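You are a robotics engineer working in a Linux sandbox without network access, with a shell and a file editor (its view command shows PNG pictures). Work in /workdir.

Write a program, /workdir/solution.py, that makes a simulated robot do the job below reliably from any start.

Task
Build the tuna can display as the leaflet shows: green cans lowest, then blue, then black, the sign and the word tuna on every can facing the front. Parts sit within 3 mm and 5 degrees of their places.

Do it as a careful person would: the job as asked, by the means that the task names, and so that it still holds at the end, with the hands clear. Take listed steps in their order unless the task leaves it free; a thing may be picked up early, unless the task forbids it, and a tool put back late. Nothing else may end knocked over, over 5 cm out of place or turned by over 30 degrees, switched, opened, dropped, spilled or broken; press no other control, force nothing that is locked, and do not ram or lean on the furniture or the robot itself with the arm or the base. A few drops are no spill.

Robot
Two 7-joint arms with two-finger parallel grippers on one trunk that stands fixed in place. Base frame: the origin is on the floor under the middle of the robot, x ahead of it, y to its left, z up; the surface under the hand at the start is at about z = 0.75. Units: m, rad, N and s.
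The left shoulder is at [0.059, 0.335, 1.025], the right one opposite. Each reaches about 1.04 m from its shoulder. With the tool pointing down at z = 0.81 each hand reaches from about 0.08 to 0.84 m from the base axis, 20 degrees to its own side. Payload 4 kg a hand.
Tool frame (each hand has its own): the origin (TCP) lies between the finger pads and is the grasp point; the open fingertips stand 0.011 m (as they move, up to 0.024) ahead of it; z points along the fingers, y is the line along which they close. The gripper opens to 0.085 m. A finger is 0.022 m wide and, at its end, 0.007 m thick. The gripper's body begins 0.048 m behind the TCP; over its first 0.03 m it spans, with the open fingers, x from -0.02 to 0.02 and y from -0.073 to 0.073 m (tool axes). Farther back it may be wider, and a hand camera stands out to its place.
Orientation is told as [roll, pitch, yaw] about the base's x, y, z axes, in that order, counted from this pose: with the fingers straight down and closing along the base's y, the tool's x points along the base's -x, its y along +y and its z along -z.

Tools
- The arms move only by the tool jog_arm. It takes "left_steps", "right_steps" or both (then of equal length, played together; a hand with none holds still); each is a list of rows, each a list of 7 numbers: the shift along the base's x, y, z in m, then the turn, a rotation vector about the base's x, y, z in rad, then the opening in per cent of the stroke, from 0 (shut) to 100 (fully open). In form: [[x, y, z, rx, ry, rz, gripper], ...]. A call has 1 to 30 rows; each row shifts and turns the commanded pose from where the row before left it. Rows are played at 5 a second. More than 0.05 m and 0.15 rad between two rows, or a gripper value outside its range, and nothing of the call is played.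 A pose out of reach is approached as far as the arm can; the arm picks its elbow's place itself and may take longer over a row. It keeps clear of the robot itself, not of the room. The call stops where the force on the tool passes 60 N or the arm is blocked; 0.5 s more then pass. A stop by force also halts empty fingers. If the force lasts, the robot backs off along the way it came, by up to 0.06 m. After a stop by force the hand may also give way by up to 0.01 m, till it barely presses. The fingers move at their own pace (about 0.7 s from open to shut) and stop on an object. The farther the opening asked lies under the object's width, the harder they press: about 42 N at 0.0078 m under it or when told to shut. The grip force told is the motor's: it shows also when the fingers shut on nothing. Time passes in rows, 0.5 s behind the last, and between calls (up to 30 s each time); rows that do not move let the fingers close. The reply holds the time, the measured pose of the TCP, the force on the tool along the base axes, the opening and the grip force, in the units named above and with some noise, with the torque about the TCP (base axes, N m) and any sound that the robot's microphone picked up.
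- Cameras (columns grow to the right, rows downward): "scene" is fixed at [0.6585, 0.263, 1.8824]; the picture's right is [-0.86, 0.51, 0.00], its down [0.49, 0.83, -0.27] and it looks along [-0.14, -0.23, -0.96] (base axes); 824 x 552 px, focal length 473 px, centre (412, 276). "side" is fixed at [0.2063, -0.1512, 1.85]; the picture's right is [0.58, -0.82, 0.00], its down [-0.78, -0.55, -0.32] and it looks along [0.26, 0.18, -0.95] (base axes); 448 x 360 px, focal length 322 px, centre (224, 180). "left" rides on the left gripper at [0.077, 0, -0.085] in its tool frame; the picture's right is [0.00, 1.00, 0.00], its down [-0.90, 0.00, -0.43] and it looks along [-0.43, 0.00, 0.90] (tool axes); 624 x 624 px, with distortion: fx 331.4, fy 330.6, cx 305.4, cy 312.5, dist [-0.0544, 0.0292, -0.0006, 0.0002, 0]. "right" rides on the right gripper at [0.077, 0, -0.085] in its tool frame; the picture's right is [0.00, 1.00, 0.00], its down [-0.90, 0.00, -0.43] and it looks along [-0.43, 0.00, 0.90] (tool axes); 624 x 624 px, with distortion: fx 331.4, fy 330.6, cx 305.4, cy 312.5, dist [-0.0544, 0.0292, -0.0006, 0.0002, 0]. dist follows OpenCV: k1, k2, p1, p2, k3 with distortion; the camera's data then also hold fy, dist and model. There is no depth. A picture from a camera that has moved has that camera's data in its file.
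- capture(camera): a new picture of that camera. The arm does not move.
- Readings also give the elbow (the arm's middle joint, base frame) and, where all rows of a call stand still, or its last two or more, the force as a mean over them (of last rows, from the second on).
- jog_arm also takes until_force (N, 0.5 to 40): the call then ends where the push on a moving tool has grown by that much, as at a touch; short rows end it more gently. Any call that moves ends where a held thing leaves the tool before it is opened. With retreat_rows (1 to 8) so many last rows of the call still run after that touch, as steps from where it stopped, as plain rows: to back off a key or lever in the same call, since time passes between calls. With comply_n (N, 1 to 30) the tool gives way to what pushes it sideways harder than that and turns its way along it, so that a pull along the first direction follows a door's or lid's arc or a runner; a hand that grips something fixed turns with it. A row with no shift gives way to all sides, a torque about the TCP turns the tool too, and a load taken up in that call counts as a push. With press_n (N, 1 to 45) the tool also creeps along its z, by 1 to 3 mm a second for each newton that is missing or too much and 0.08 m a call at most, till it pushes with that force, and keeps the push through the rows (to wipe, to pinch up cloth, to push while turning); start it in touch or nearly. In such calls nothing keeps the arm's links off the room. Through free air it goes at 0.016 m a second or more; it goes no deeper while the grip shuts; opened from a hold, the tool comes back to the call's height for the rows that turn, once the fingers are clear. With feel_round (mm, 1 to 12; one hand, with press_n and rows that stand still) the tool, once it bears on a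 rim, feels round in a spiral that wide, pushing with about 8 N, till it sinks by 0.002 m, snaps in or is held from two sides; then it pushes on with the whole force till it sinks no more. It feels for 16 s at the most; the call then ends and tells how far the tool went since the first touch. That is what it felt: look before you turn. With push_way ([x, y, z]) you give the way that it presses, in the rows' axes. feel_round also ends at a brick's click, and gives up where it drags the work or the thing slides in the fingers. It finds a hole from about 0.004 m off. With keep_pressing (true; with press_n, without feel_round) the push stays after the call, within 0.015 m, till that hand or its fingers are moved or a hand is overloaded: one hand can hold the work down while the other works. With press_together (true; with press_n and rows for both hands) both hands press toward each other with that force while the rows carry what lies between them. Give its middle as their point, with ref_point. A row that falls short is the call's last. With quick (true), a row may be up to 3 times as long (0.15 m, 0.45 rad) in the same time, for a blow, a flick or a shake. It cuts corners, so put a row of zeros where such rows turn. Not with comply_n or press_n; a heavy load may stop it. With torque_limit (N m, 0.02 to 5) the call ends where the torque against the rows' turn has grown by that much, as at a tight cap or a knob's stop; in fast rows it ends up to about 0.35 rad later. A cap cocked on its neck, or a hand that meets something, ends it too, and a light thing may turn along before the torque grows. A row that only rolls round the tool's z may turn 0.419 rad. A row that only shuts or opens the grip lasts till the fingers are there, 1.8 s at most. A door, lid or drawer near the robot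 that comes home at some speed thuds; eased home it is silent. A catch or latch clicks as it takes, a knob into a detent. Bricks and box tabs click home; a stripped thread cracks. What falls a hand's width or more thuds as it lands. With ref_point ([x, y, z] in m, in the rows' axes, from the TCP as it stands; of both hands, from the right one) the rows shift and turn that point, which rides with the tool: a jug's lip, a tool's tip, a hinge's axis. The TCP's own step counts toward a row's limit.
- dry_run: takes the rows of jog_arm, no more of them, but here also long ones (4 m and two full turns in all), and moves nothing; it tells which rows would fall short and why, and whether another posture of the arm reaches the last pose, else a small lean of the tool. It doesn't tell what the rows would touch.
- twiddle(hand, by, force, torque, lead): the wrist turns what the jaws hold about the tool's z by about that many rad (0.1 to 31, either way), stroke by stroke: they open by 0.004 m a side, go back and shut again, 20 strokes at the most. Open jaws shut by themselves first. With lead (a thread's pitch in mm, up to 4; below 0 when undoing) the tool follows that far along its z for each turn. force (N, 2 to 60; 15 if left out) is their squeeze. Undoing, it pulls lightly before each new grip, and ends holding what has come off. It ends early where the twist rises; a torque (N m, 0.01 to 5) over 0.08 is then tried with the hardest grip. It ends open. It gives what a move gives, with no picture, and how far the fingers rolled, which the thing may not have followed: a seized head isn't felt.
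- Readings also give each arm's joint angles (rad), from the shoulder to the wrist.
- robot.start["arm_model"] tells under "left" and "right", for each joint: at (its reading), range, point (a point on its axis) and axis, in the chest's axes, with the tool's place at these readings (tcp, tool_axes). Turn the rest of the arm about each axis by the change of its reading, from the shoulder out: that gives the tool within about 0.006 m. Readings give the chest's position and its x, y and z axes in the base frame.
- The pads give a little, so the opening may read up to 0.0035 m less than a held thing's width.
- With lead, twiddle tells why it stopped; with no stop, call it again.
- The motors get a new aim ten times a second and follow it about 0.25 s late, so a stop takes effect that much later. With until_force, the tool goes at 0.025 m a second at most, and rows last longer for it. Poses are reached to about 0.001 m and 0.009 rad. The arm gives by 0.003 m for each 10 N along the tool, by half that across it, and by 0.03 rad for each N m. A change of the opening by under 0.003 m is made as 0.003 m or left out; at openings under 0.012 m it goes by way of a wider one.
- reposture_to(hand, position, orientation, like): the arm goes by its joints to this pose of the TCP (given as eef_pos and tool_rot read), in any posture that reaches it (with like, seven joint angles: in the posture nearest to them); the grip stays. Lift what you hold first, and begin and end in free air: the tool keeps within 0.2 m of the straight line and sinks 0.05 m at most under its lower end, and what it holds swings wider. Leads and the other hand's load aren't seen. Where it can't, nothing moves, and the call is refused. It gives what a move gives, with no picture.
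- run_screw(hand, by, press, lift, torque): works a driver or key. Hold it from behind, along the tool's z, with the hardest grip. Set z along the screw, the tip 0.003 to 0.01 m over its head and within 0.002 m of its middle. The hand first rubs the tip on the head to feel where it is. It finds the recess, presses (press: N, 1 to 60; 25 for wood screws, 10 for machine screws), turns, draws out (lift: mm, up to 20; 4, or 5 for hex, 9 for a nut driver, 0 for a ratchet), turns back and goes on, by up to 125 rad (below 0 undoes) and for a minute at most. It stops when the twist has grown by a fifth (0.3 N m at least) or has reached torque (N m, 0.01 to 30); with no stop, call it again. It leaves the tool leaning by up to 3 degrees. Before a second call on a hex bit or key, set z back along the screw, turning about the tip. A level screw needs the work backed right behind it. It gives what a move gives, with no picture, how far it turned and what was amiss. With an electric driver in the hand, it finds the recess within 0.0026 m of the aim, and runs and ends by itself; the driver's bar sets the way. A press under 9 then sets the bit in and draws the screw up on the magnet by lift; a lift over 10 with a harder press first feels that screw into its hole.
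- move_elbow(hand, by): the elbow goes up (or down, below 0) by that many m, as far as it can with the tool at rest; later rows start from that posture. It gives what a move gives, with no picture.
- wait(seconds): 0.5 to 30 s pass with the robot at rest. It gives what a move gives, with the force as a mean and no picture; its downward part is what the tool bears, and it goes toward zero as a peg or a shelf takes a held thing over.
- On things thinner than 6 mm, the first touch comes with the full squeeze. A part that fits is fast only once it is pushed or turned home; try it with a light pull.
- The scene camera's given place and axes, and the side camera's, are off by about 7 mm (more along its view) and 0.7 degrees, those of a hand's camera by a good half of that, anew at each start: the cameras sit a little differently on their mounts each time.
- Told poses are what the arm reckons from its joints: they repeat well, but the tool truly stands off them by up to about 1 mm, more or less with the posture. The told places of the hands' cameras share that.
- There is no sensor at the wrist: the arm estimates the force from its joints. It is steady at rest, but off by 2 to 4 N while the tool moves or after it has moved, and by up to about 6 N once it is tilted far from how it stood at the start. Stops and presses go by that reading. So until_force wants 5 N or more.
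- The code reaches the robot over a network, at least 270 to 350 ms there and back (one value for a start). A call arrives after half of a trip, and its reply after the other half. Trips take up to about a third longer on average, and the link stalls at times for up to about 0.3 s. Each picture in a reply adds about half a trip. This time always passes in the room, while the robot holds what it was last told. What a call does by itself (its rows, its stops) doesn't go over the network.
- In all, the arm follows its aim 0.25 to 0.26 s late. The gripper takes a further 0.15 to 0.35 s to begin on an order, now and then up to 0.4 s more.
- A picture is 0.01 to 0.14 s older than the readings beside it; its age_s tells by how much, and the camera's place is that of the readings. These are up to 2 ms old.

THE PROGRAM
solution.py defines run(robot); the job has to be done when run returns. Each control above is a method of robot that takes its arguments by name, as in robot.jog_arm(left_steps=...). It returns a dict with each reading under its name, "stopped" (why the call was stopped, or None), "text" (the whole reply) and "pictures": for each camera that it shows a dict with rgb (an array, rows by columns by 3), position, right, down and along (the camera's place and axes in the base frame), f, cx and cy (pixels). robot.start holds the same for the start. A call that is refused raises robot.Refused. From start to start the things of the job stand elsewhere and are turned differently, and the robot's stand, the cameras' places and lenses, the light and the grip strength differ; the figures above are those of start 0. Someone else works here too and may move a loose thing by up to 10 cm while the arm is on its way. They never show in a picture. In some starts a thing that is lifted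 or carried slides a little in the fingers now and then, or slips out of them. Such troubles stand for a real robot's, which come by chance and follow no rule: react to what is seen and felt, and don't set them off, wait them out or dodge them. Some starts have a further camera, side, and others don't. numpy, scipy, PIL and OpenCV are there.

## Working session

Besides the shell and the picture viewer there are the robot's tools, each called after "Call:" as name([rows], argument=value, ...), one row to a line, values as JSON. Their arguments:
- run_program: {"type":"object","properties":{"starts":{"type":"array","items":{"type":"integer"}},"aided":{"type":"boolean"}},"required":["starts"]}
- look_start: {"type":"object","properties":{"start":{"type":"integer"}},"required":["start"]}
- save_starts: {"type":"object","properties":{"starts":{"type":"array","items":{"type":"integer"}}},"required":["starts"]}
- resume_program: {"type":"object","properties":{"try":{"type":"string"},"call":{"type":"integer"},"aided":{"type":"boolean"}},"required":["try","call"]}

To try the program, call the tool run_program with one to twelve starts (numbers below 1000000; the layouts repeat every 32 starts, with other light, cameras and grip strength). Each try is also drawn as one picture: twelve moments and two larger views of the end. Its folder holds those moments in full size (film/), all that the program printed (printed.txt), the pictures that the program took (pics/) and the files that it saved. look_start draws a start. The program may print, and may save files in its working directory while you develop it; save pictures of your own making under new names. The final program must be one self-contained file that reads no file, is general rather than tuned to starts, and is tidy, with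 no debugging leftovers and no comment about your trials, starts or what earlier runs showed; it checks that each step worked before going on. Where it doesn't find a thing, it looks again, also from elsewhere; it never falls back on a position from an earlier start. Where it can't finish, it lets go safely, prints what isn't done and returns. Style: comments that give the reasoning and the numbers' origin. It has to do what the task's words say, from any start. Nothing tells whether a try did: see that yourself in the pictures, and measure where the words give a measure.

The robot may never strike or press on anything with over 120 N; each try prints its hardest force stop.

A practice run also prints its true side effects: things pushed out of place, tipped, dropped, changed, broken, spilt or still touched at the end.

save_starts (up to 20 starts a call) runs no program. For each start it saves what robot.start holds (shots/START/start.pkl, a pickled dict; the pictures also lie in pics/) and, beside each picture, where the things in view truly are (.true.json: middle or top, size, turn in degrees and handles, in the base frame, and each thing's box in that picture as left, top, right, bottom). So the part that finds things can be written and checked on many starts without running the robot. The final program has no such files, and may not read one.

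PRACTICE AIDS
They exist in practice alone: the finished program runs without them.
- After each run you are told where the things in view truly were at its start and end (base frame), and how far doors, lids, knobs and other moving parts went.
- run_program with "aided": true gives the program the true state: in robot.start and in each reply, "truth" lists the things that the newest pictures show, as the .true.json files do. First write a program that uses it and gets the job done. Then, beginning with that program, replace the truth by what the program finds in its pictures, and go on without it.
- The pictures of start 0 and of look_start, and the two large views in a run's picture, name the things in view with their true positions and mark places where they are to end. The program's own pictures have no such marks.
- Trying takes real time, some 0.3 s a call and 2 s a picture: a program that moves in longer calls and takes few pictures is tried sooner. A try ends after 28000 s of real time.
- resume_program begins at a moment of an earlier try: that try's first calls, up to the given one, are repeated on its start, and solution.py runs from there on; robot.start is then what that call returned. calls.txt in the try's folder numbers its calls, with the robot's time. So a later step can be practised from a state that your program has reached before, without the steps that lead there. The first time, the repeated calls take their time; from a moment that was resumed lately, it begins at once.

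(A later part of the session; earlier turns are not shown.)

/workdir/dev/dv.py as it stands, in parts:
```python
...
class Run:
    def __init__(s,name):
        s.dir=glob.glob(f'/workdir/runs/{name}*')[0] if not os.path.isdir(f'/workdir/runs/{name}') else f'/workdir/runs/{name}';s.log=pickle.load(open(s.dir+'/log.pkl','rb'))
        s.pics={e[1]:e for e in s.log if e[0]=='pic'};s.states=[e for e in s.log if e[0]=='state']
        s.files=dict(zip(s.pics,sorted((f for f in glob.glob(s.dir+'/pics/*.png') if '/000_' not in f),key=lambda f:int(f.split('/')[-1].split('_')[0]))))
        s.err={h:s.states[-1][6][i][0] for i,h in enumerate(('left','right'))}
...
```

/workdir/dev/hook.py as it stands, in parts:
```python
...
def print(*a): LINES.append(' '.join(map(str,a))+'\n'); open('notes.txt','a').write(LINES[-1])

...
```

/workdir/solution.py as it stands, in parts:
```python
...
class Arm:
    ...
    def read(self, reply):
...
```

Call:
run_program(starts=[154,155,97,99,102,103])

```text
start 154: the program ran to its end; ended at 1444 s after 723 calls; force stops 0; side effects: none; picture: runs/033_start154/film.png
truly, at the start (base frame, m): display base middle [0.656, 0.004, 0.772], turned 87.0 degrees; display post middle [0.798, -0.426, 0.756], turned -86.0 degrees; small sweet corn can middle [0.623, 0.204, 0.769], turned -74.0 degrees; small sweet corn can middle [0.609, 0.334, 0.769], turned -101.0 degrees; small sweet corn can middle [0.717, 0.218, 0.769], turned -128.0 degrees; small sweet corn can middle [0.739, 0.321, 0.769], turned -67.0 degrees; long shelf middle [0.742, 0.456, 0.755], turned 16.0 degrees; small spring water can middle [0.624, -0.191, 0.769], turned -113.0 degrees; small spring water can middle [0.613, -0.275, 0.769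], turned -85.0 degrees; small spring water can middle [0.651, -0.396, 0.769], turned -42.0 degrees; short shelf middle [0.827, -0.287, 0.755], turned -100.0 degrees; small hot pepper can middle [0.715, -0.199, 0.769], turned -56.0 degrees; small hot pepper can middle [0.691, -0.305, 0.769], turned -107.0 degrees; display sign middle [0.928, -0.269, 0.775], turned -99.0 degrees
truly, at the end (base frame, m): display base middle [0.657, 0.0, 0.772], turned -90.0 degrees; display post middle [0.692, 0.001, 0.846], turned 90.0 degrees; small sweet corn can middle [0.639, -0.03, 0.783], turned -90.0 degrees; small sweet corn can middle [0.639, 0.09, 0.783], turned -88.0 degrees; small sweet corn can middle [0.639, 0.03, 0.783], turned -89.0 degrees; small sweet corn can middle [0.639, -0.09, 0.783], turned -89.0 degrees; long shelf middle [0.657, 0.001, 0.807], turned -89.0 degrees; small spring water can middle [0.638, 0.0, 0.828], turned -90.0 degrees; small spring water can middle [0.639, -0.06, 0.828], turned -89.0 degrees; small spring water can middle [0.638, 0.06, 0.828], turned -89.0 degrees; short shelf middle [0.657, 0.001, 0.852], turned -90.0 degrees; small hot pepper can middle [0.639, -0.03, 0.873], turned -90.0 degrees; small hot pepper can middle [0.639, 0.03, 0.873], turned -90.0 degrees; display sign middle [0.692, 0.0, 0.933], turned -89.0 degrees
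The green can isn't as it was.
The display is built.

start 155: the program ran to its end; ended at 1424 s after 756 calls; force stops 0; side effects: none; picture: runs/033_start155/film.png
truly, at the start (base frame, m): display base middle [0.567, 0.025, 0.772], turned 94.0 degrees; display post middle [0.676, -0.459, 0.756], turned -73.0 degrees; small sweet corn can middle [0.531, 0.215, 0.769], turned -66.0 degrees; small sweet corn can middle [0.51, 0.306, 0.769], turned -113.0 degrees; small sweet corn can middle [0.616, 0.22, 0.769], turned -128.0 degrees; small sweet corn can middle [0.701, 0.287, 0.769], turned -103.0 degrees; long shelf middle [0.671, 0.426, 0.755], turned -170.0 degrees; small spring water can middle [0.515, -0.186, 0.769], turned -116.0 degrees; small spring water can middle [0.524, -0.273, 0.769], turned -79.0 degrees; small spring water can middle [0.538, -0.396, 0.769], turned -42.0 degrees; short shelf middle [0.729, -0.284, 0.755], turned -94.0 degrees; small hot pepper can middle [0.617, -0.185, 0.769], turned -56.0 degrees; small hot pepper can middle [0.629, -0.286, 0.769], turned -81.0 degrees; display sign middle [0.822, -0.341, 0.775], turned -85.0 degrees; leaflet middle [0.766, 0.01, 0.883], turned -90.0 degrees
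truly, at the end (base frame, m): display base middle [0.566, 0.03, 0.772], turned -90.0 degrees; display post middle [0.6, 0.03, 0.846], turned 90.0 degrees; small sweet corn can middle [0.548, 0.0, 0.783], turned -90.0 degrees; small sweet corn can middle [0.548, -0.06, 0.783], turned -90.0 degrees; small sweet corn can middle [0.548, 0.061, 0.783], turned -90.0 degrees; small sweet corn can middle [0.549, 0.12, 0.783], turned -89.0 degrees; long shelf middle [0.566, 0.031, 0.807], turned -90.0 degrees; small spring water can middle [0.548, 0.031, 0.828], turned -91.0 degrees; small spring water can middle [0.548, -0.029, 0.828], turned -89.0 degrees; small spring water can middle [0.548, 0.091, 0.828], turned -90.0 degrees; short shelf middle [0.565, 0.03, 0.852], turned -90.0 degrees; small hot pepper can middle [0.548, 0.0, 0.873], turned -89.0 degrees; small hot pepper can middle [0.547, 0.061, 0.873], turned -90.0 degrees; display sign middle [0.6, 0.03, 0.933], turned -90.0 degrees
The base didn't come up (stopped in row 3 (left hand): the held thing left the tool; the commanded pose is now the measured one).
The right arm was stopped in row 5 (right hand): the held thing left the tool; the commanded pose is now the measured one.
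The display is built.

start 97: the program ran to its end; ended at 1473 s after 722 calls; force stops 0; side effects: none; picture: runs/033_start97/film.png
truly, at the start (base frame, m): display base middle [0.602, 0.056, 0.772], turned -90.0 degrees; display post middle [0.746, -0.4, 0.756], turned -86.0 degrees; small sweet corn can middle [0.581, 0.265, 0.769], turned -66.0 degrees; small sweet corn can middle [0.582, 0.399, 0.769], turned -155.0 degrees; small sweet corn can middle [0.666, 0.27, 0.769], turned -128.0 degrees; small sweet corn can middle [0.806, 0.363, 0.769], turned -50.0 degrees; long shelf middle [0.796, 0.515, 0.755], turned 5.0 degrees; small spring water can middle [0.581, -0.143, 0.769], turned 166.0 degrees; small spring water can middle [0.563, -0.246, 0.769], turned -82.0 degrees; small spring water can middle [0.584, -0.362, 0.769], turned 54.0 degrees; short shelf middle [0.776, -0.259, 0.755], turned -90.0 degrees; small hot pepper can middle [0.666, -0.15, 0.769], turned -57.0 degrees; small hot pepper can middle [0.656, -0.258, 0.769], turned 22.0 degrees; display sign middle [0.875, -0.292, 0.775], turned -82.0 degrees; leaflet middle [0.816, 0.06, 0.883], turned -90.0 degrees
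truly, at the end (base frame, m): display base middle [0.602, 0.056, 0.772], turned -90.0 degrees; display post middle [0.636, 0.056, 0.846], turned 90.0 degrees; small sweet corn can middle [0.583, 0.026, 0.783], turned -91.0 degrees; small sweet corn can middle [0.583, -0.034, 0.783], turned -91.0 degrees; small sweet corn can middle [0.584, 0.087, 0.783], turned -90.0 degrees; small sweet corn can middle [0.584, 0.146, 0.783], turned -89.0 degrees; long shelf middle [0.602, 0.057, 0.807], turned -90.0 degrees; small spring water can middle [0.584, 0.056, 0.828], turned -90.0 degrees; small spring water can middle [0.584, -0.004, 0.828], turned -91.0 degrees; small spring water can middle [0.585, 0.117, 0.828], turned -91.0 degrees; short shelf middle [0.602, 0.057, 0.852], turned -90.0 degrees; small hot pepper can middle [0.585, 0.027, 0.873], turned -90.0 degrees; small hot pepper can middle [0.585, 0.086, 0.873], turned -91.0 degrees; display sign middle [0.636, 0.057, 0.933], turned -90.0 degrees
The right arm was stopped in row 4 (right hand): the held thing left the tool; the commanded pose is now the measured one.
The display is built.

start 99: the program ran to its end; ended at 1446 s after 721 calls; force stops 0; side effects: none; picture: runs/033_start99/film.png
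truly, at the start (base frame, m): display base middle [0.587, -0.099, 0.772], turned -90.0 degrees; display post middle [0.791, -0.52, 0.756], turned -96.0 degrees; small sweet corn can middle [0.557, 0.118, 0.769], turned -69.0 degrees; small sweet corn can middle [0.582, 0.247, 0.769], turned -84.0 degrees; small sweet corn can middle [0.648, 0.116, 0.769], turned -135.0 degrees; small sweet corn can middle [0.682, 0.237, 0.769], turned 39.0 degrees; long shelf middle [0.82, 0.259, 0.755], turned -75.0 degrees; small spring water can middle [0.565, -0.293, 0.769], turned -109.0 degrees; small spring water can middle [0.588, -0.385, 0.769], turned -83.0 degrees; small spring water can middle [0.591, -0.511, 0.769], turned -33.0 degrees; short shelf middle [0.777, -0.4, 0.755], turned -90.0 degrees; small hot pepper can middle [0.664, -0.293, 0.769], turned -43.0 degrees; small hot pepper can middle [0.681, -0.409, 0.769], turned -106.0 degrees; display sign middle [0.866, -0.391, 0.775], turned -98.0 degrees
truly, at the end (base frame, m): display base middle [0.587, -0.099, 0.772], turned -90.0 degrees; display post middle [0.621, -0.099, 0.846], turned 90.0 degrees; small sweet corn can middle [0.569, -0.128, 0.783], turned -89.0 degrees; small sweet corn can middle [0.57, -0.189, 0.783], turned -90.0 degrees; small sweet corn can middle [0.568, -0.068, 0.783], turned -90.0 degrees; small sweet corn can middle [0.569, -0.008, 0.783], turned -89.0 degrees; long shelf middle [0.587, -0.1, 0.807], turned -89.0 degrees; small spring water can middle [0.569, -0.099, 0.828], turned -89.0 degrees; small spring water can middle [0.57, -0.159, 0.828], turned -89.0 degrees; small spring water can middle [0.568, -0.039, 0.828], turned -88.0 degrees; short shelf middle [0.587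, -0.099, 0.852], turned -90.0 degrees; small hot pepper can middle [0.569, -0.13, 0.873], turned -89.0 degrees; small hot pepper can middle [0.569, -0.07, 0.873], turned -89.0 degrees; display sign middle [0.621, -0.099, 0.933], turned -90.0 degrees; corn wheel middle [0.334, 0.578, 0.767], turned 101.0 degrees; corn wheel middle [0.407, 0.578, 0.767], turned 104.0 degrees
The blue can didn't come up (stopped in row 3 (right hand): the held thing left the tool; the commanded pose is now the measured one).
The right arm was stopped in row 30 (right hand): the held thing left the tool; the commanded pose is now the measured one.
The display is built.

start 102: the program ran to its end; ended at 1448 s after 714 calls; force stops 0; side effects: none; picture: runs/033_start102/film.png
truly, at the start (base frame, m): display base middle [0.544, -0.048, 0.772], turned -83.0 degrees; display post middle [0.696, -0.495, 0.756], turned -96.0 degrees; small sweet corn can middle [0.511, 0.149, 0.769], turned -73.0 degrees; small sweet corn can middle [0.526, 0.278, 0.769], turned -88.0 degrees; small sweet corn can middle [0.603, 0.159, 0.769], turned -131.0 degrees; small sweet corn can middle [0.705, 0.233, 0.769], turned -91.0 degrees; long shelf middle [0.744, 0.403, 0.755], turned -83.0 degrees; small spring water can middle [0.531, -0.245, 0.769], turned -117.0 degrees; small spring water can middle [0.523, -0.326, 0.769], turned -86.0 degrees; small spring water can middle [0.554, -0.47, 0.769], turned -59.0 degrees; short shelf middle [0.72, -0.343, 0.755], turned 90.0 degrees; small hot pepper can middle [0.616, -0.25, 0.769], turned -57.0 degrees; small hot pepper can middle [0.615, -0.341, 0.769], turned -123.0 degrees; display sign middle [0.815, -0.392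, 0.775], turned -92.0 degrees; leaflet middle [0.77, -0.052, 0.883], turned -90.0 degrees
truly, at the end (base frame, m): display base middle [0.544, -0.048, 0.772], turned -83.0 degrees; display post middle [0.578, -0.044, 0.846], turned 96.0 degrees; small sweet corn can middle [0.529, -0.08, 0.783], turned -83.0 degrees; small sweet corn can middle [0.516, 0.039, 0.783], turned -83.0 degrees; small sweet corn can middle [0.523, -0.02, 0.783], turned -83.0 degrees; small sweet corn can middle [0.536, -0.139, 0.783], turned -82.0 degrees; long shelf middle [0.544, -0.048, 0.807], turned -84.0 degrees; small spring water can middle [0.525, -0.05, 0.828], turned -84.0 degrees; small spring water can middle [0.533, -0.109, 0.828], turned -84.0 degrees; small spring water can middle [0.519, 0.01, 0.828], turned -83.0 degrees; short shelf middle [0.544, -0.048, 0.852], turned -84.0 degrees; small hot pepper can middle [0.53, -0.08, 0.873], turned -84.0 degrees; small hot pepper can middle [0.523, -0.02, 0.873], turned -83.0 degrees; display sign middle [0.578, -0.044, 0.933], turned -83.0 degrees; corn wheel middle [0.357, 0.628, 0.767], turned 104.0 degrees; corn wheel middle [0.284, 0.628, 0.767], turned 101.0 degrees
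The right arm was stopped in row 1 (right hand): the held thing left the tool; the commanded pose is now the measured one.
The display is built.

start 103: the program ran to its end; ended at 1622 s after 814 calls; force stops 0; side effects: none; picture: runs/033_start103/film.png
truly, at the start (base frame, m): display base middle [0.615, -0.026, 0.772], turned -85.0 degrees; display post middle [0.715, -0.5, 0.756], turned -97.0 degrees; small sweet corn can middle [0.58, 0.164, 0.769], turned -69.0 degrees; small sweet corn can middle [0.599, 0.265, 0.769], turned -95.0 degrees; small sweet corn can middle [0.666, 0.17, 0.769], turned -128.0 degrees; small sweet corn can middle [0.693, 0.31, 0.769], turned 72.0 degrees; long shelf middle [0.818, 0.296, 0.755], turned -72.0 degrees; small spring water can middle [0.559, -0.222, 0.769], turned -124.0 degrees; small spring water can middle [0.571, -0.308, 0.769], turned -69.0 degrees; small spring water can middle [0.567, -0.456, 0.769], turned -49.0 degrees; short shelf middle [0.782, -0.333, 0.755], turned -91.0 degrees; small hot pepper can middle [0.664, -0.229, 0.769], turned -58.0 degrees; small hot pepper can middle [0.68, -0.364, 0.769], turned -105.0 degrees; display sign middle [0.872, -0.354, 0.775], turned -89.0 degrees; leaflet middle [0.816, -0.04, 0.883], turned -90.0 degrees
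truly, at the end (base frame, m): display base middle [0.615, -0.026, 0.772], turned -85.0 degrees; display post middle [0.649, -0.023, 0.846], turned 94.0 degrees; small sweet corn can middle [0.595, 0.002, 0.783], turned -85.0 degrees; small sweet corn can middle [0.604, -0.118, 0.783], turned -85.0 degrees; small sweet corn can middle [0.599, -0.058, 0.783], turned -85.0 degrees; small sweet corn can middle [0.59, 0.063, 0.783], turned -85.0 degrees; long shelf middle [0.614, -0.026, 0.807], turned -86.0 degrees; small spring water can middle [0.596, -0.028, 0.828], turned -85.0 degrees; small spring water can middle [0.601, -0.088, 0.828], turned -86.0 degrees; small spring water can middle [0.592, 0.033, 0.828], turned -85.0 degrees; short shelf middle [0.615, -0.026, 0.852], turned -85.0 degrees; small hot pepper can middle [0.599, -0.059, 0.873], turned -85.0 degrees; small hot pepper can middle [0.594, 0.002, 0.873], turned -85.0 degrees; display sign middle [0.649, -0.024, 0.933], turned -85.0 degrees; corn wheel middle [0.334, 0.628, 0.767], turned 101.0 degrees; corn wheel middle [0.407, 0.628, 0.767], turned 104.0 degrees
The green can isn't as it was.
The right arm was stopped in row 5 (right hand): the held thing left the tool; the commanded pose is now the measured one.
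The right arm was stopped in row 4 (right hand): the held thing left the tool; the commanded pose is now the measured one.
The display is built.
```

```bash
cd /workdir && cmp dev/final_v2.py solution.py && echo same && wc solution.py && ls runs | tail -15 && sed -n 1,40p dev/chk2.py
```

```text
same
  2073  13739 107273 solution.py
028_start59
029_start59
031_start59
032_start101
032_start105
032_start108
032_start119
032_start122
032_start123
033_start102
033_start103
033_start154
033_start155
033_start97
033_start99
"""stdin: 'start x y z deg' x 14 in the order of the run's report (mm)."""
import sys; from check import check
N=['display base','display post']+['small sweet corn can']*4+['long shelf']+['small spring water can']*3+['short shelf']+['small hot pepper can']*2+['display sign']
for l in sys.stdin:
    v=list(map(float,l.replace(';',' ').split()));s=v.pop(0);assert len(v)==56,len(v)
    print(int(s),check([(n,[x/1000 for x in v[4*i:4*i+3]],v[4*i+3]) for i,n in enumerate(N)]))
```

```bash
cd /workdir && ls runs/033_start103 runs/033_start103/film; ls runs/033_start103/pics | tail -4; for s in 154 155 97 99 102 103; do echo "== $s"; tail -n 12 runs/033_start$s/printed.txt; done; grep -nE "open\(|pickle|truth|imwrite|\.save\(|start [0-9]+" solution.py | head
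```

```text
runs/033_start103:
calls.txt
film
film.png
pics
printed.txt
solution.py

runs/033_start103/film:
00_0s.png
01_37s.png
02_109s.png
03_165s.png
04_256s.png
05_364s.png
06_568s.png
07_781s.png
08_965s.png
09_1131s.png
10_1402s.png
11_1622s.png
866_right.json
866_right.png
871_right.json
871_right.png
== 154
The green can isn't as it was.
The display is built.
== 155
The base didn't come up (stopped in row 3 (left hand): the held thing left the tool; the commanded pose is now the measured one).
The right arm was stopped in row 5 (right hand): the held thing left the tool; the commanded pose is now the measured one.
The display is built.
== 97
The right arm was stopped in row 4 (right hand): the held thing left the tool; the commanded pose is now the measured one.
The display is built.
== 99
The blue can didn't come up (stopped in row 3 (right hand): the held thing left the tool; the commanded pose is now the measured one).
The right arm was stopped in row 30 (right hand): the held thing left the tool; the commanded pose is now the measured one.
The display is built.
== 102
The right arm was stopped in row 1 (right hand): the held thing left the tool; the commanded pose is now the measured one.
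The display is built.
== 103
The green can isn't as it was.
The right arm was stopped in row 5 (right hand): the held thing left the tool; the commanded pose is now the measured one.
The right arm was stopped in row 4 (right hand): the held thing left the tool; the commanded pose is now the measured one.
The display is built.
```

```bash
cd /workdir && cat dev/check.py; sed -n 1,110p solution.py
```

```text
"""End truth as last logged (aided runs), or from pasted text on stdin."""
import sys,re,numpy as np
def check(T):
    b=[t for t in T if t[0]=='display base'][0];a=np.radians(b[2]+90);R=np.array([[np.cos(a),np.sin(a)],[-np.sin(a),np.cos(a)]])
    G={'display post':[(34,0,846)],'display sign':[(34,0,933)],'long shelf':[(-1,0,807.5)],'short shelf':[(-1,0,852.5)],
       'small sweet corn can':[(-18,y,783) for y in(-90,-30,30,90)],'small spring water can':[(-18,y,828) for y in(-60,0,60)],'small hot pepper can':[(-18,y,873) for y in(-30,30)]}
    out=[]
    for n,places in G.items():
        for p in places:
            c=[(np.linalg.norm(np.r_[R@(np.array(t[1])-b[1])[:2]*1000,t[1][2]*1000]-p),abs((t[2]-b[2]+(90 if 'post' in n else 180))%(180 if 'post' in n else 360)-(90 if 'post' in n else 180))) for t in T if t[0]==n]
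            out.append((*(min(c) if c else (999,999)),n))
    w=max(out);y=max(out,key=lambda o:o[1])
    return f"{'OK ' if w[0]<=3 and y[1]<=5 else 'BAD'} worst {w[0]:.1f} mm ({w[2]}), {y[1]:.0f} deg ({y[2]})"
if __name__=='__main__':
    if len(sys.argv)>1:
        import glob,pickle
        for d in sorted(glob.glob(f'/workdir/runs/{sys.argv[1]}*')):
            L=[e for e in pickle.load(open(d+'/log.pkl','rb')) if e[0]=='pic'];T={(t['name'],tuple(t['centre']),t['yaw'],t['tilt']) for e in L[-3:] for t in e[5]}
            print(d[-11:],check(list(T)),'tilt',max(t[3] for t in T if t[0]!='leaflet'))
    else:
        for l in sys.stdin:
            T=[(n.strip(),eval(c),float(y)) for n,c,y in re.findall(r'([a-z ]+) middle (\[.*?\]), turned ([-\d.]+)',l)]
            if T: print(l[:3],check(T))
"""Builds the tuna can display in the leaflet's order: base (turned to face the room, if it
doesn't), post, green cans, long shelf, blue cans, short shelf, black cans, sign.

The fits leave less than a millimetre of play, so both hand cameras are calibrated first.
Every part is found by fitting the edges of its shape to pictures: on the table, again in
the fingers together with its place, and a last time after it has been let go. A part that
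cannot go to its place with one grip is first set down nearer and turned.

Poses are 4 x 4 matrices in the base frame, in metres; angles are in degrees. A part's own
x points to its back, y to the left and z up, so at yaw 0 it faces the robot.
"""
import functools
import itertools
from collections import Counter
from dataclasses import dataclass, replace

import cv2
import numpy as np
from scipy import fft, ndimage, optimize
from scipy.spatial.transform import Rotation

MM = 0.001


# ---------------------------------------------------------------------------- poses

def shift(x=0.0, y=0.0, z=0.0):
    pose = np.eye(4)
    pose[:3, 3] = x, y, z
    return pose


def rotate(vector):
    """The pose for a rotation vector in rad."""
    pose = np.eye(4)
    pose[:3, :3] = cv2.Rodrigues(np.array(vector, float))[0]
    return pose


def turn(axis, degrees):
    return rotate(np.eye(3)["xyz".index(axis)] * np.radians(degrees))


def inv(pose):
    return np.linalg.inv(pose)


def apply(pose, points):
    return np.asarray(points) @ pose[:3, :3].T + pose[:3, 3]


def origin(pose):
    return pose[:3, 3].copy()


def wrap(degrees):
    return (degrees + 180.0) % 360.0 - 180.0


def yaw_of(pose):
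    return np.degrees(np.arctan2(-pose[0, 1], pose[1, 1]))


def tilt_of(pose):
    return np.degrees(np.arccos(np.clip(pose[2, 2], -1, 1)))


def rotation_between(a, b):
    return Rotation.from_matrix(b[:3, :3] @ a[:3, :3].T).as_rotvec()


def distance(a, b):
    return np.linalg.norm(origin(a) - origin(b))


def angle(a, b):
    return np.degrees(np.linalg.norm(rotation_between(a, b)))


def unit(vectors):
    return vectors / (np.linalg.norm(vectors, axis=-1, keepdims=True) + 1e-12)


def tool_pose(x, y, z, yaw=0.0, lean=0.0, roll=0.0):
    """Fingers down. Yaw 0 has the camera toward the robot; the hand leans to the camera's side."""
    down = np.diag([-1.0, 1.0, -1.0, 1.0])
    return shift(x, y, z) @ turn("z", yaw) @ turn("y", -lean) @ turn("x", roll) @ down


def line(a, b, step=0.03, level=False, laps=0, rows=1):
    """Poses from a to b, one for each row of jog_arm. The spin about the tool's own axis (or,
    to keep a load level, about the vertical) is kept apart from the rest of the rotation, so
    that whole laps can be added to it: the wrist may have to go the long way round."""
    axis = np.array([0.0, 0.0, -1.0]) if level else a[:3, 2]
    *vector, scalar = Rotation.from_rotvec(rotation_between(a, b)).as_quat()
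    spin = 2 * np.arctan2(axis @ vector, scalar) + 2 * np.pi * laps
    rest = rotation_between(a, rotate(-spin * axis) @ b)
    swept = abs(spin) + np.linalg.norm(rest)
    rows = int(np.ceil(max(distance(a, b) / step, swept / 0.14, rows) - 0.02))  # a row may turn 0.15 rad
    poses = []
    for s in np.arange(1, rows + 1) / rows:
        ahead = s * spin if level else spin
        pose = rotate(ahead * axis) @ rotate(s * rest) @ rotate((s * spin - ahead) * axis) @ a
        pose[:3, 3] = (1 - s) * origin(a) + s * origin(b)
        poses.append(pose)
    return poses


# ---------------------------------------------------------------------------- shapes
```

```bash
cd /workdir && python3 - <<'E'
import glob,cv2,numpy as np
ds=sorted(glob.glob('runs/032_*'))+sorted(glob.glob('runs/033_*'))
ims=[]
for d in ds:
    p=sorted(glob.glob(d+'/pics/*.png'),key=lambda s:int(s.split('/')[-1].split('_')[0]))[-1]
    im=cv2.resize(cv2.imread(p),(480,480),interpolation=cv2.INTER_AREA)
    cv2.putText(im,d[9:],(5,22),0,0.7,(0,0,255),2);ims.append(im)
    print(d,p.split('/')[-1],open(d+'/solution.py').read()==open('solution.py').read(),open(d+'/printed.txt').read().count('left the tool'),open(d+'/printed.txt').read().strip().splitlines()[-1])
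cv2.imwrite('dev/last12.png',np.vstack([np.hstack(ims[i:i+4]) for i in (0,4,8)]))
E
```

```text
runs/032_start101 773_left.png True 2 The display is built.
runs/032_start105 1021_left.png True 1 The display is built.
runs/032_start108 964_left.png True 0 The display is built.
runs/032_start119 735_left.png True 0 The display is built.
runs/032_start122 722_left.png True 0 The display is built.
runs/032_start123 819_left.png True 0 The display is built.
runs/033_start102 767_right.png True 1 The display is built.
runs/033_start103 871_right.png True 2 The display is built.
runs/033_start154 778_left.png True 0 The display is built.
runs/033_start155 812_left.png True 2 The display is built.
runs/033_start97 777_left.png True 1 The display is built.
runs/033_start99 776_right.png True 2 The display is built.
```

View /workdir/dev/last12.png

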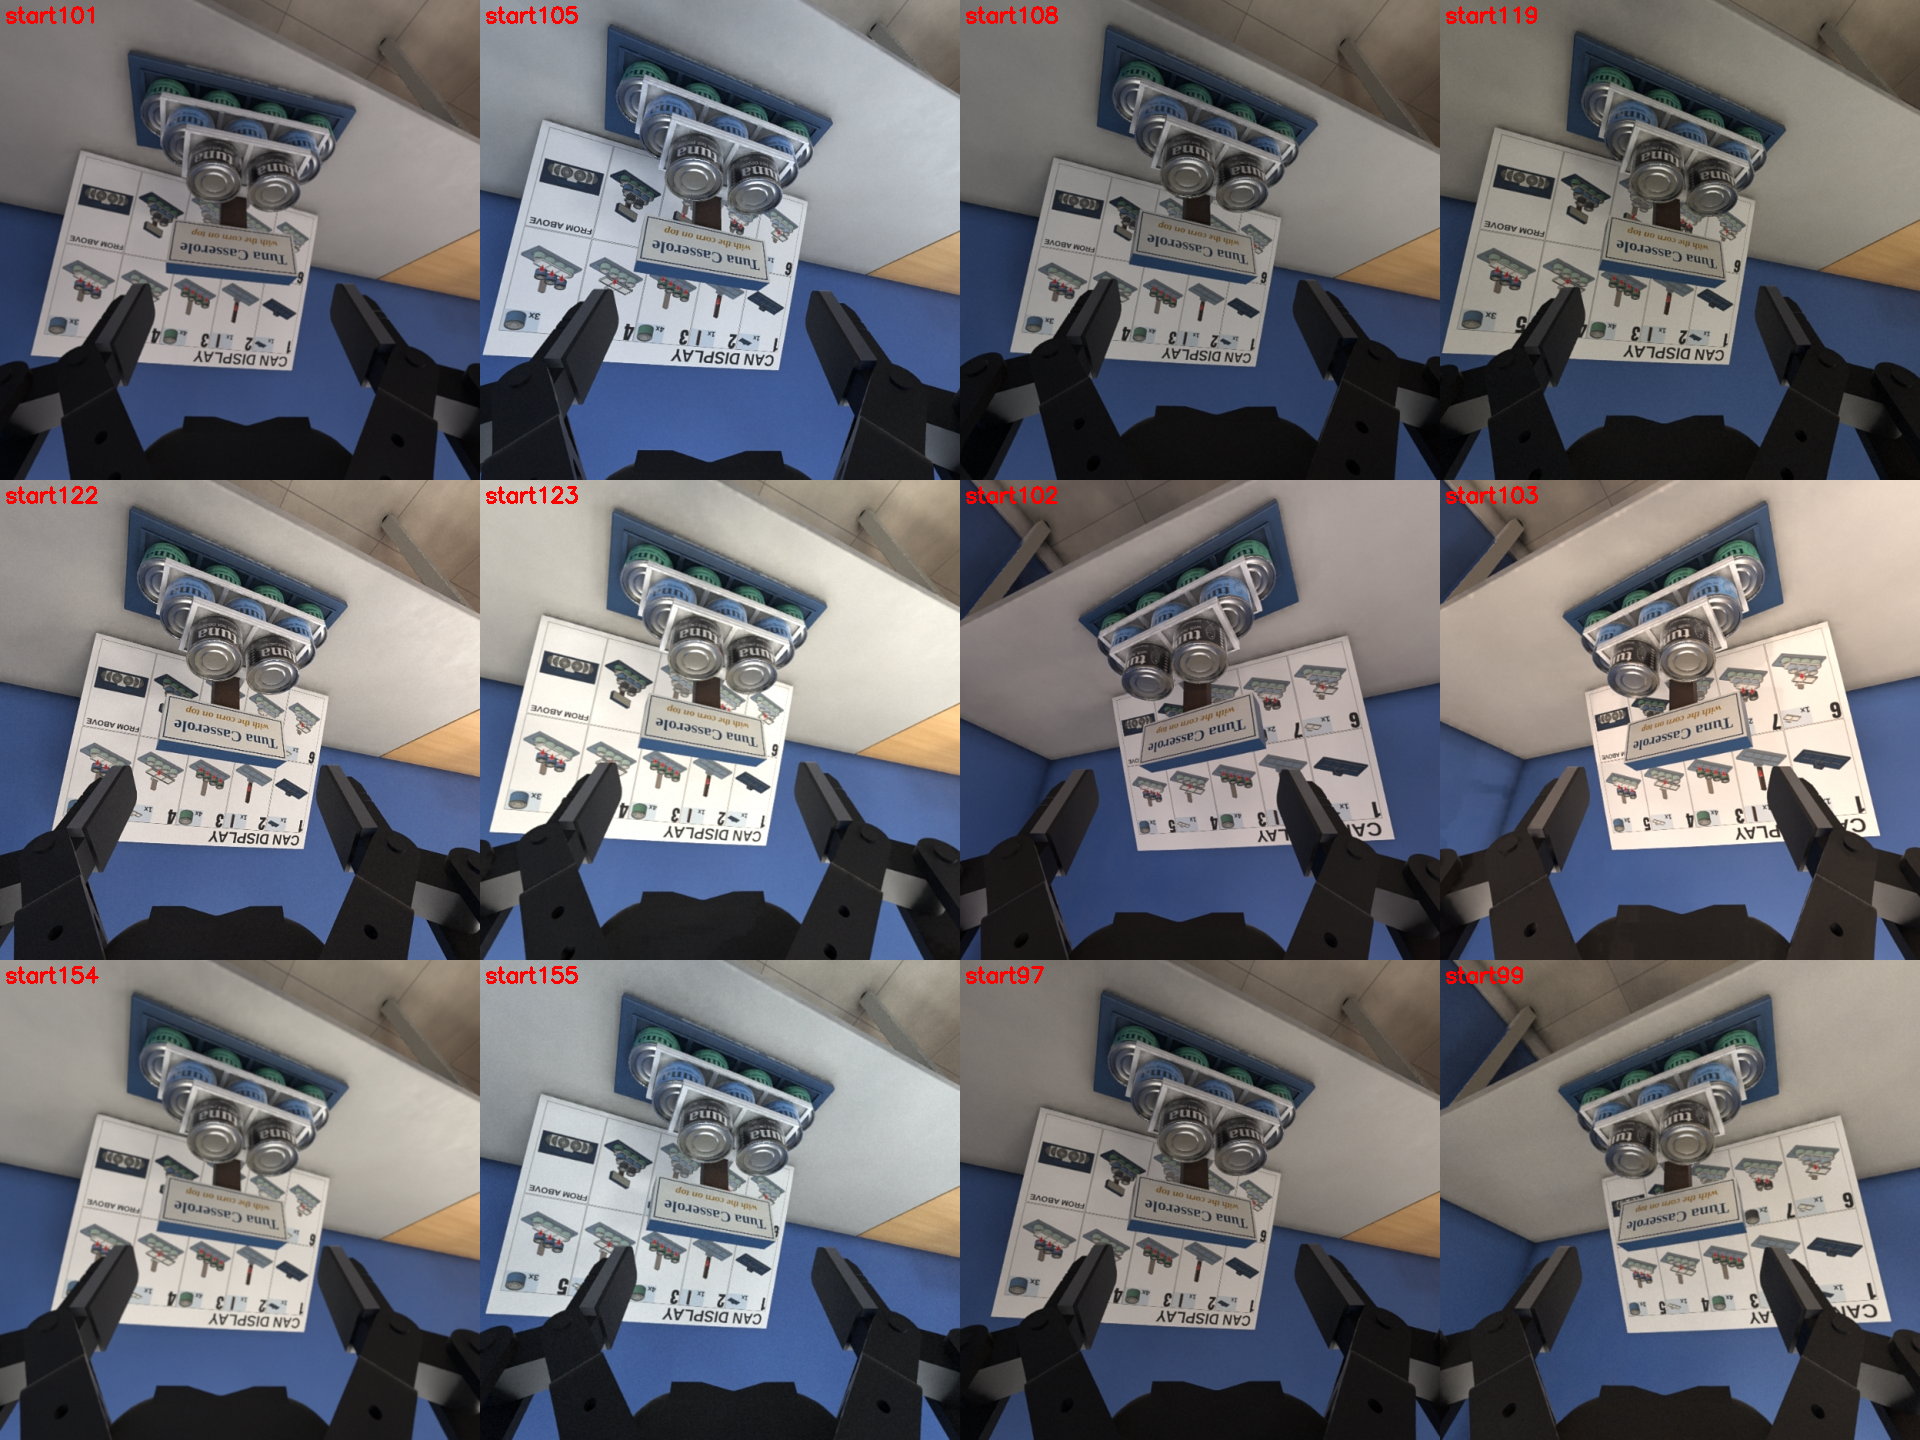

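View /workdir/runs/033_start103/film.png

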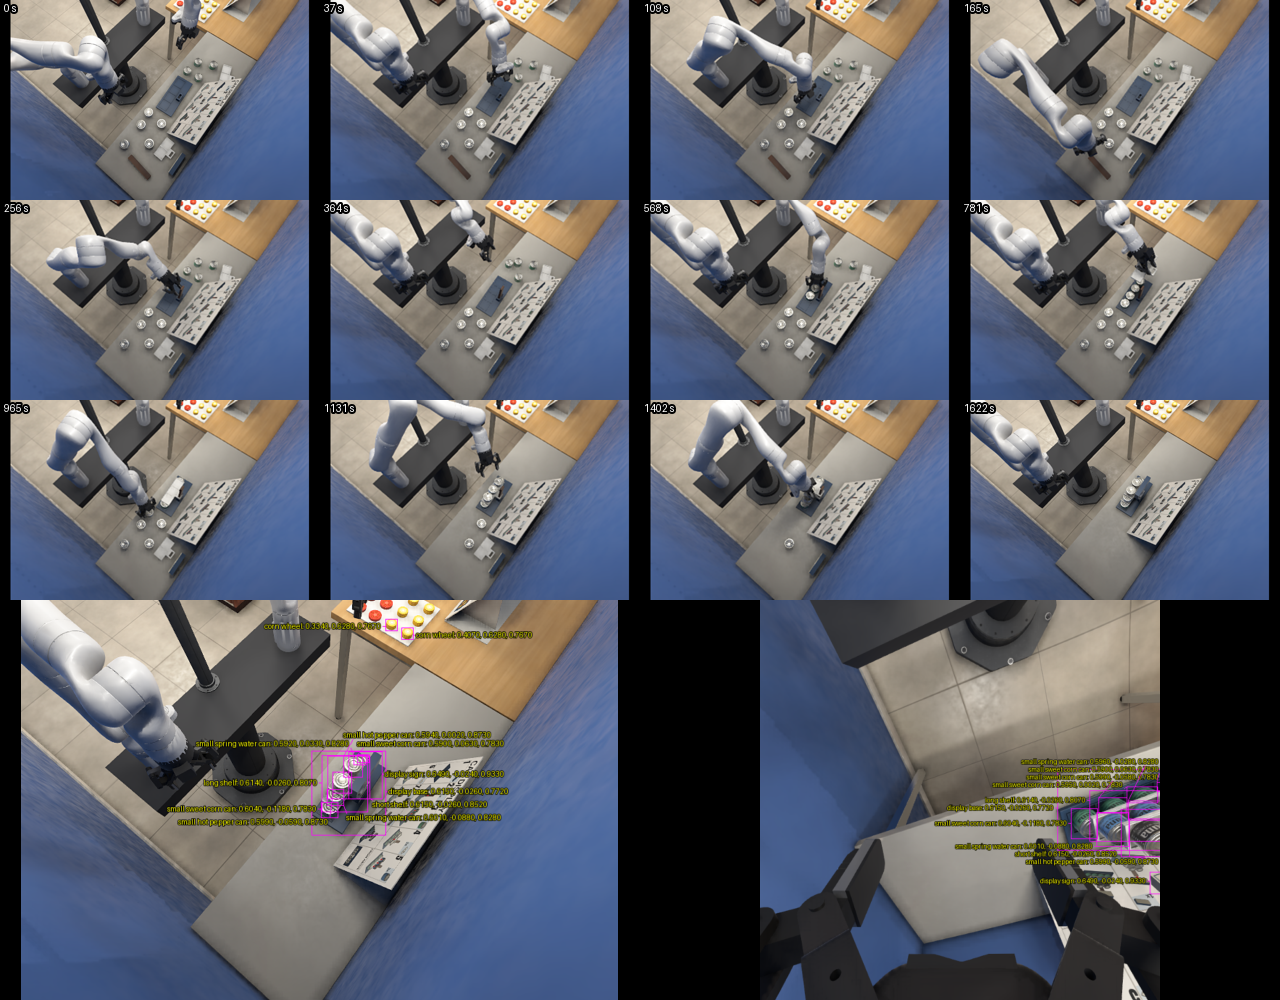

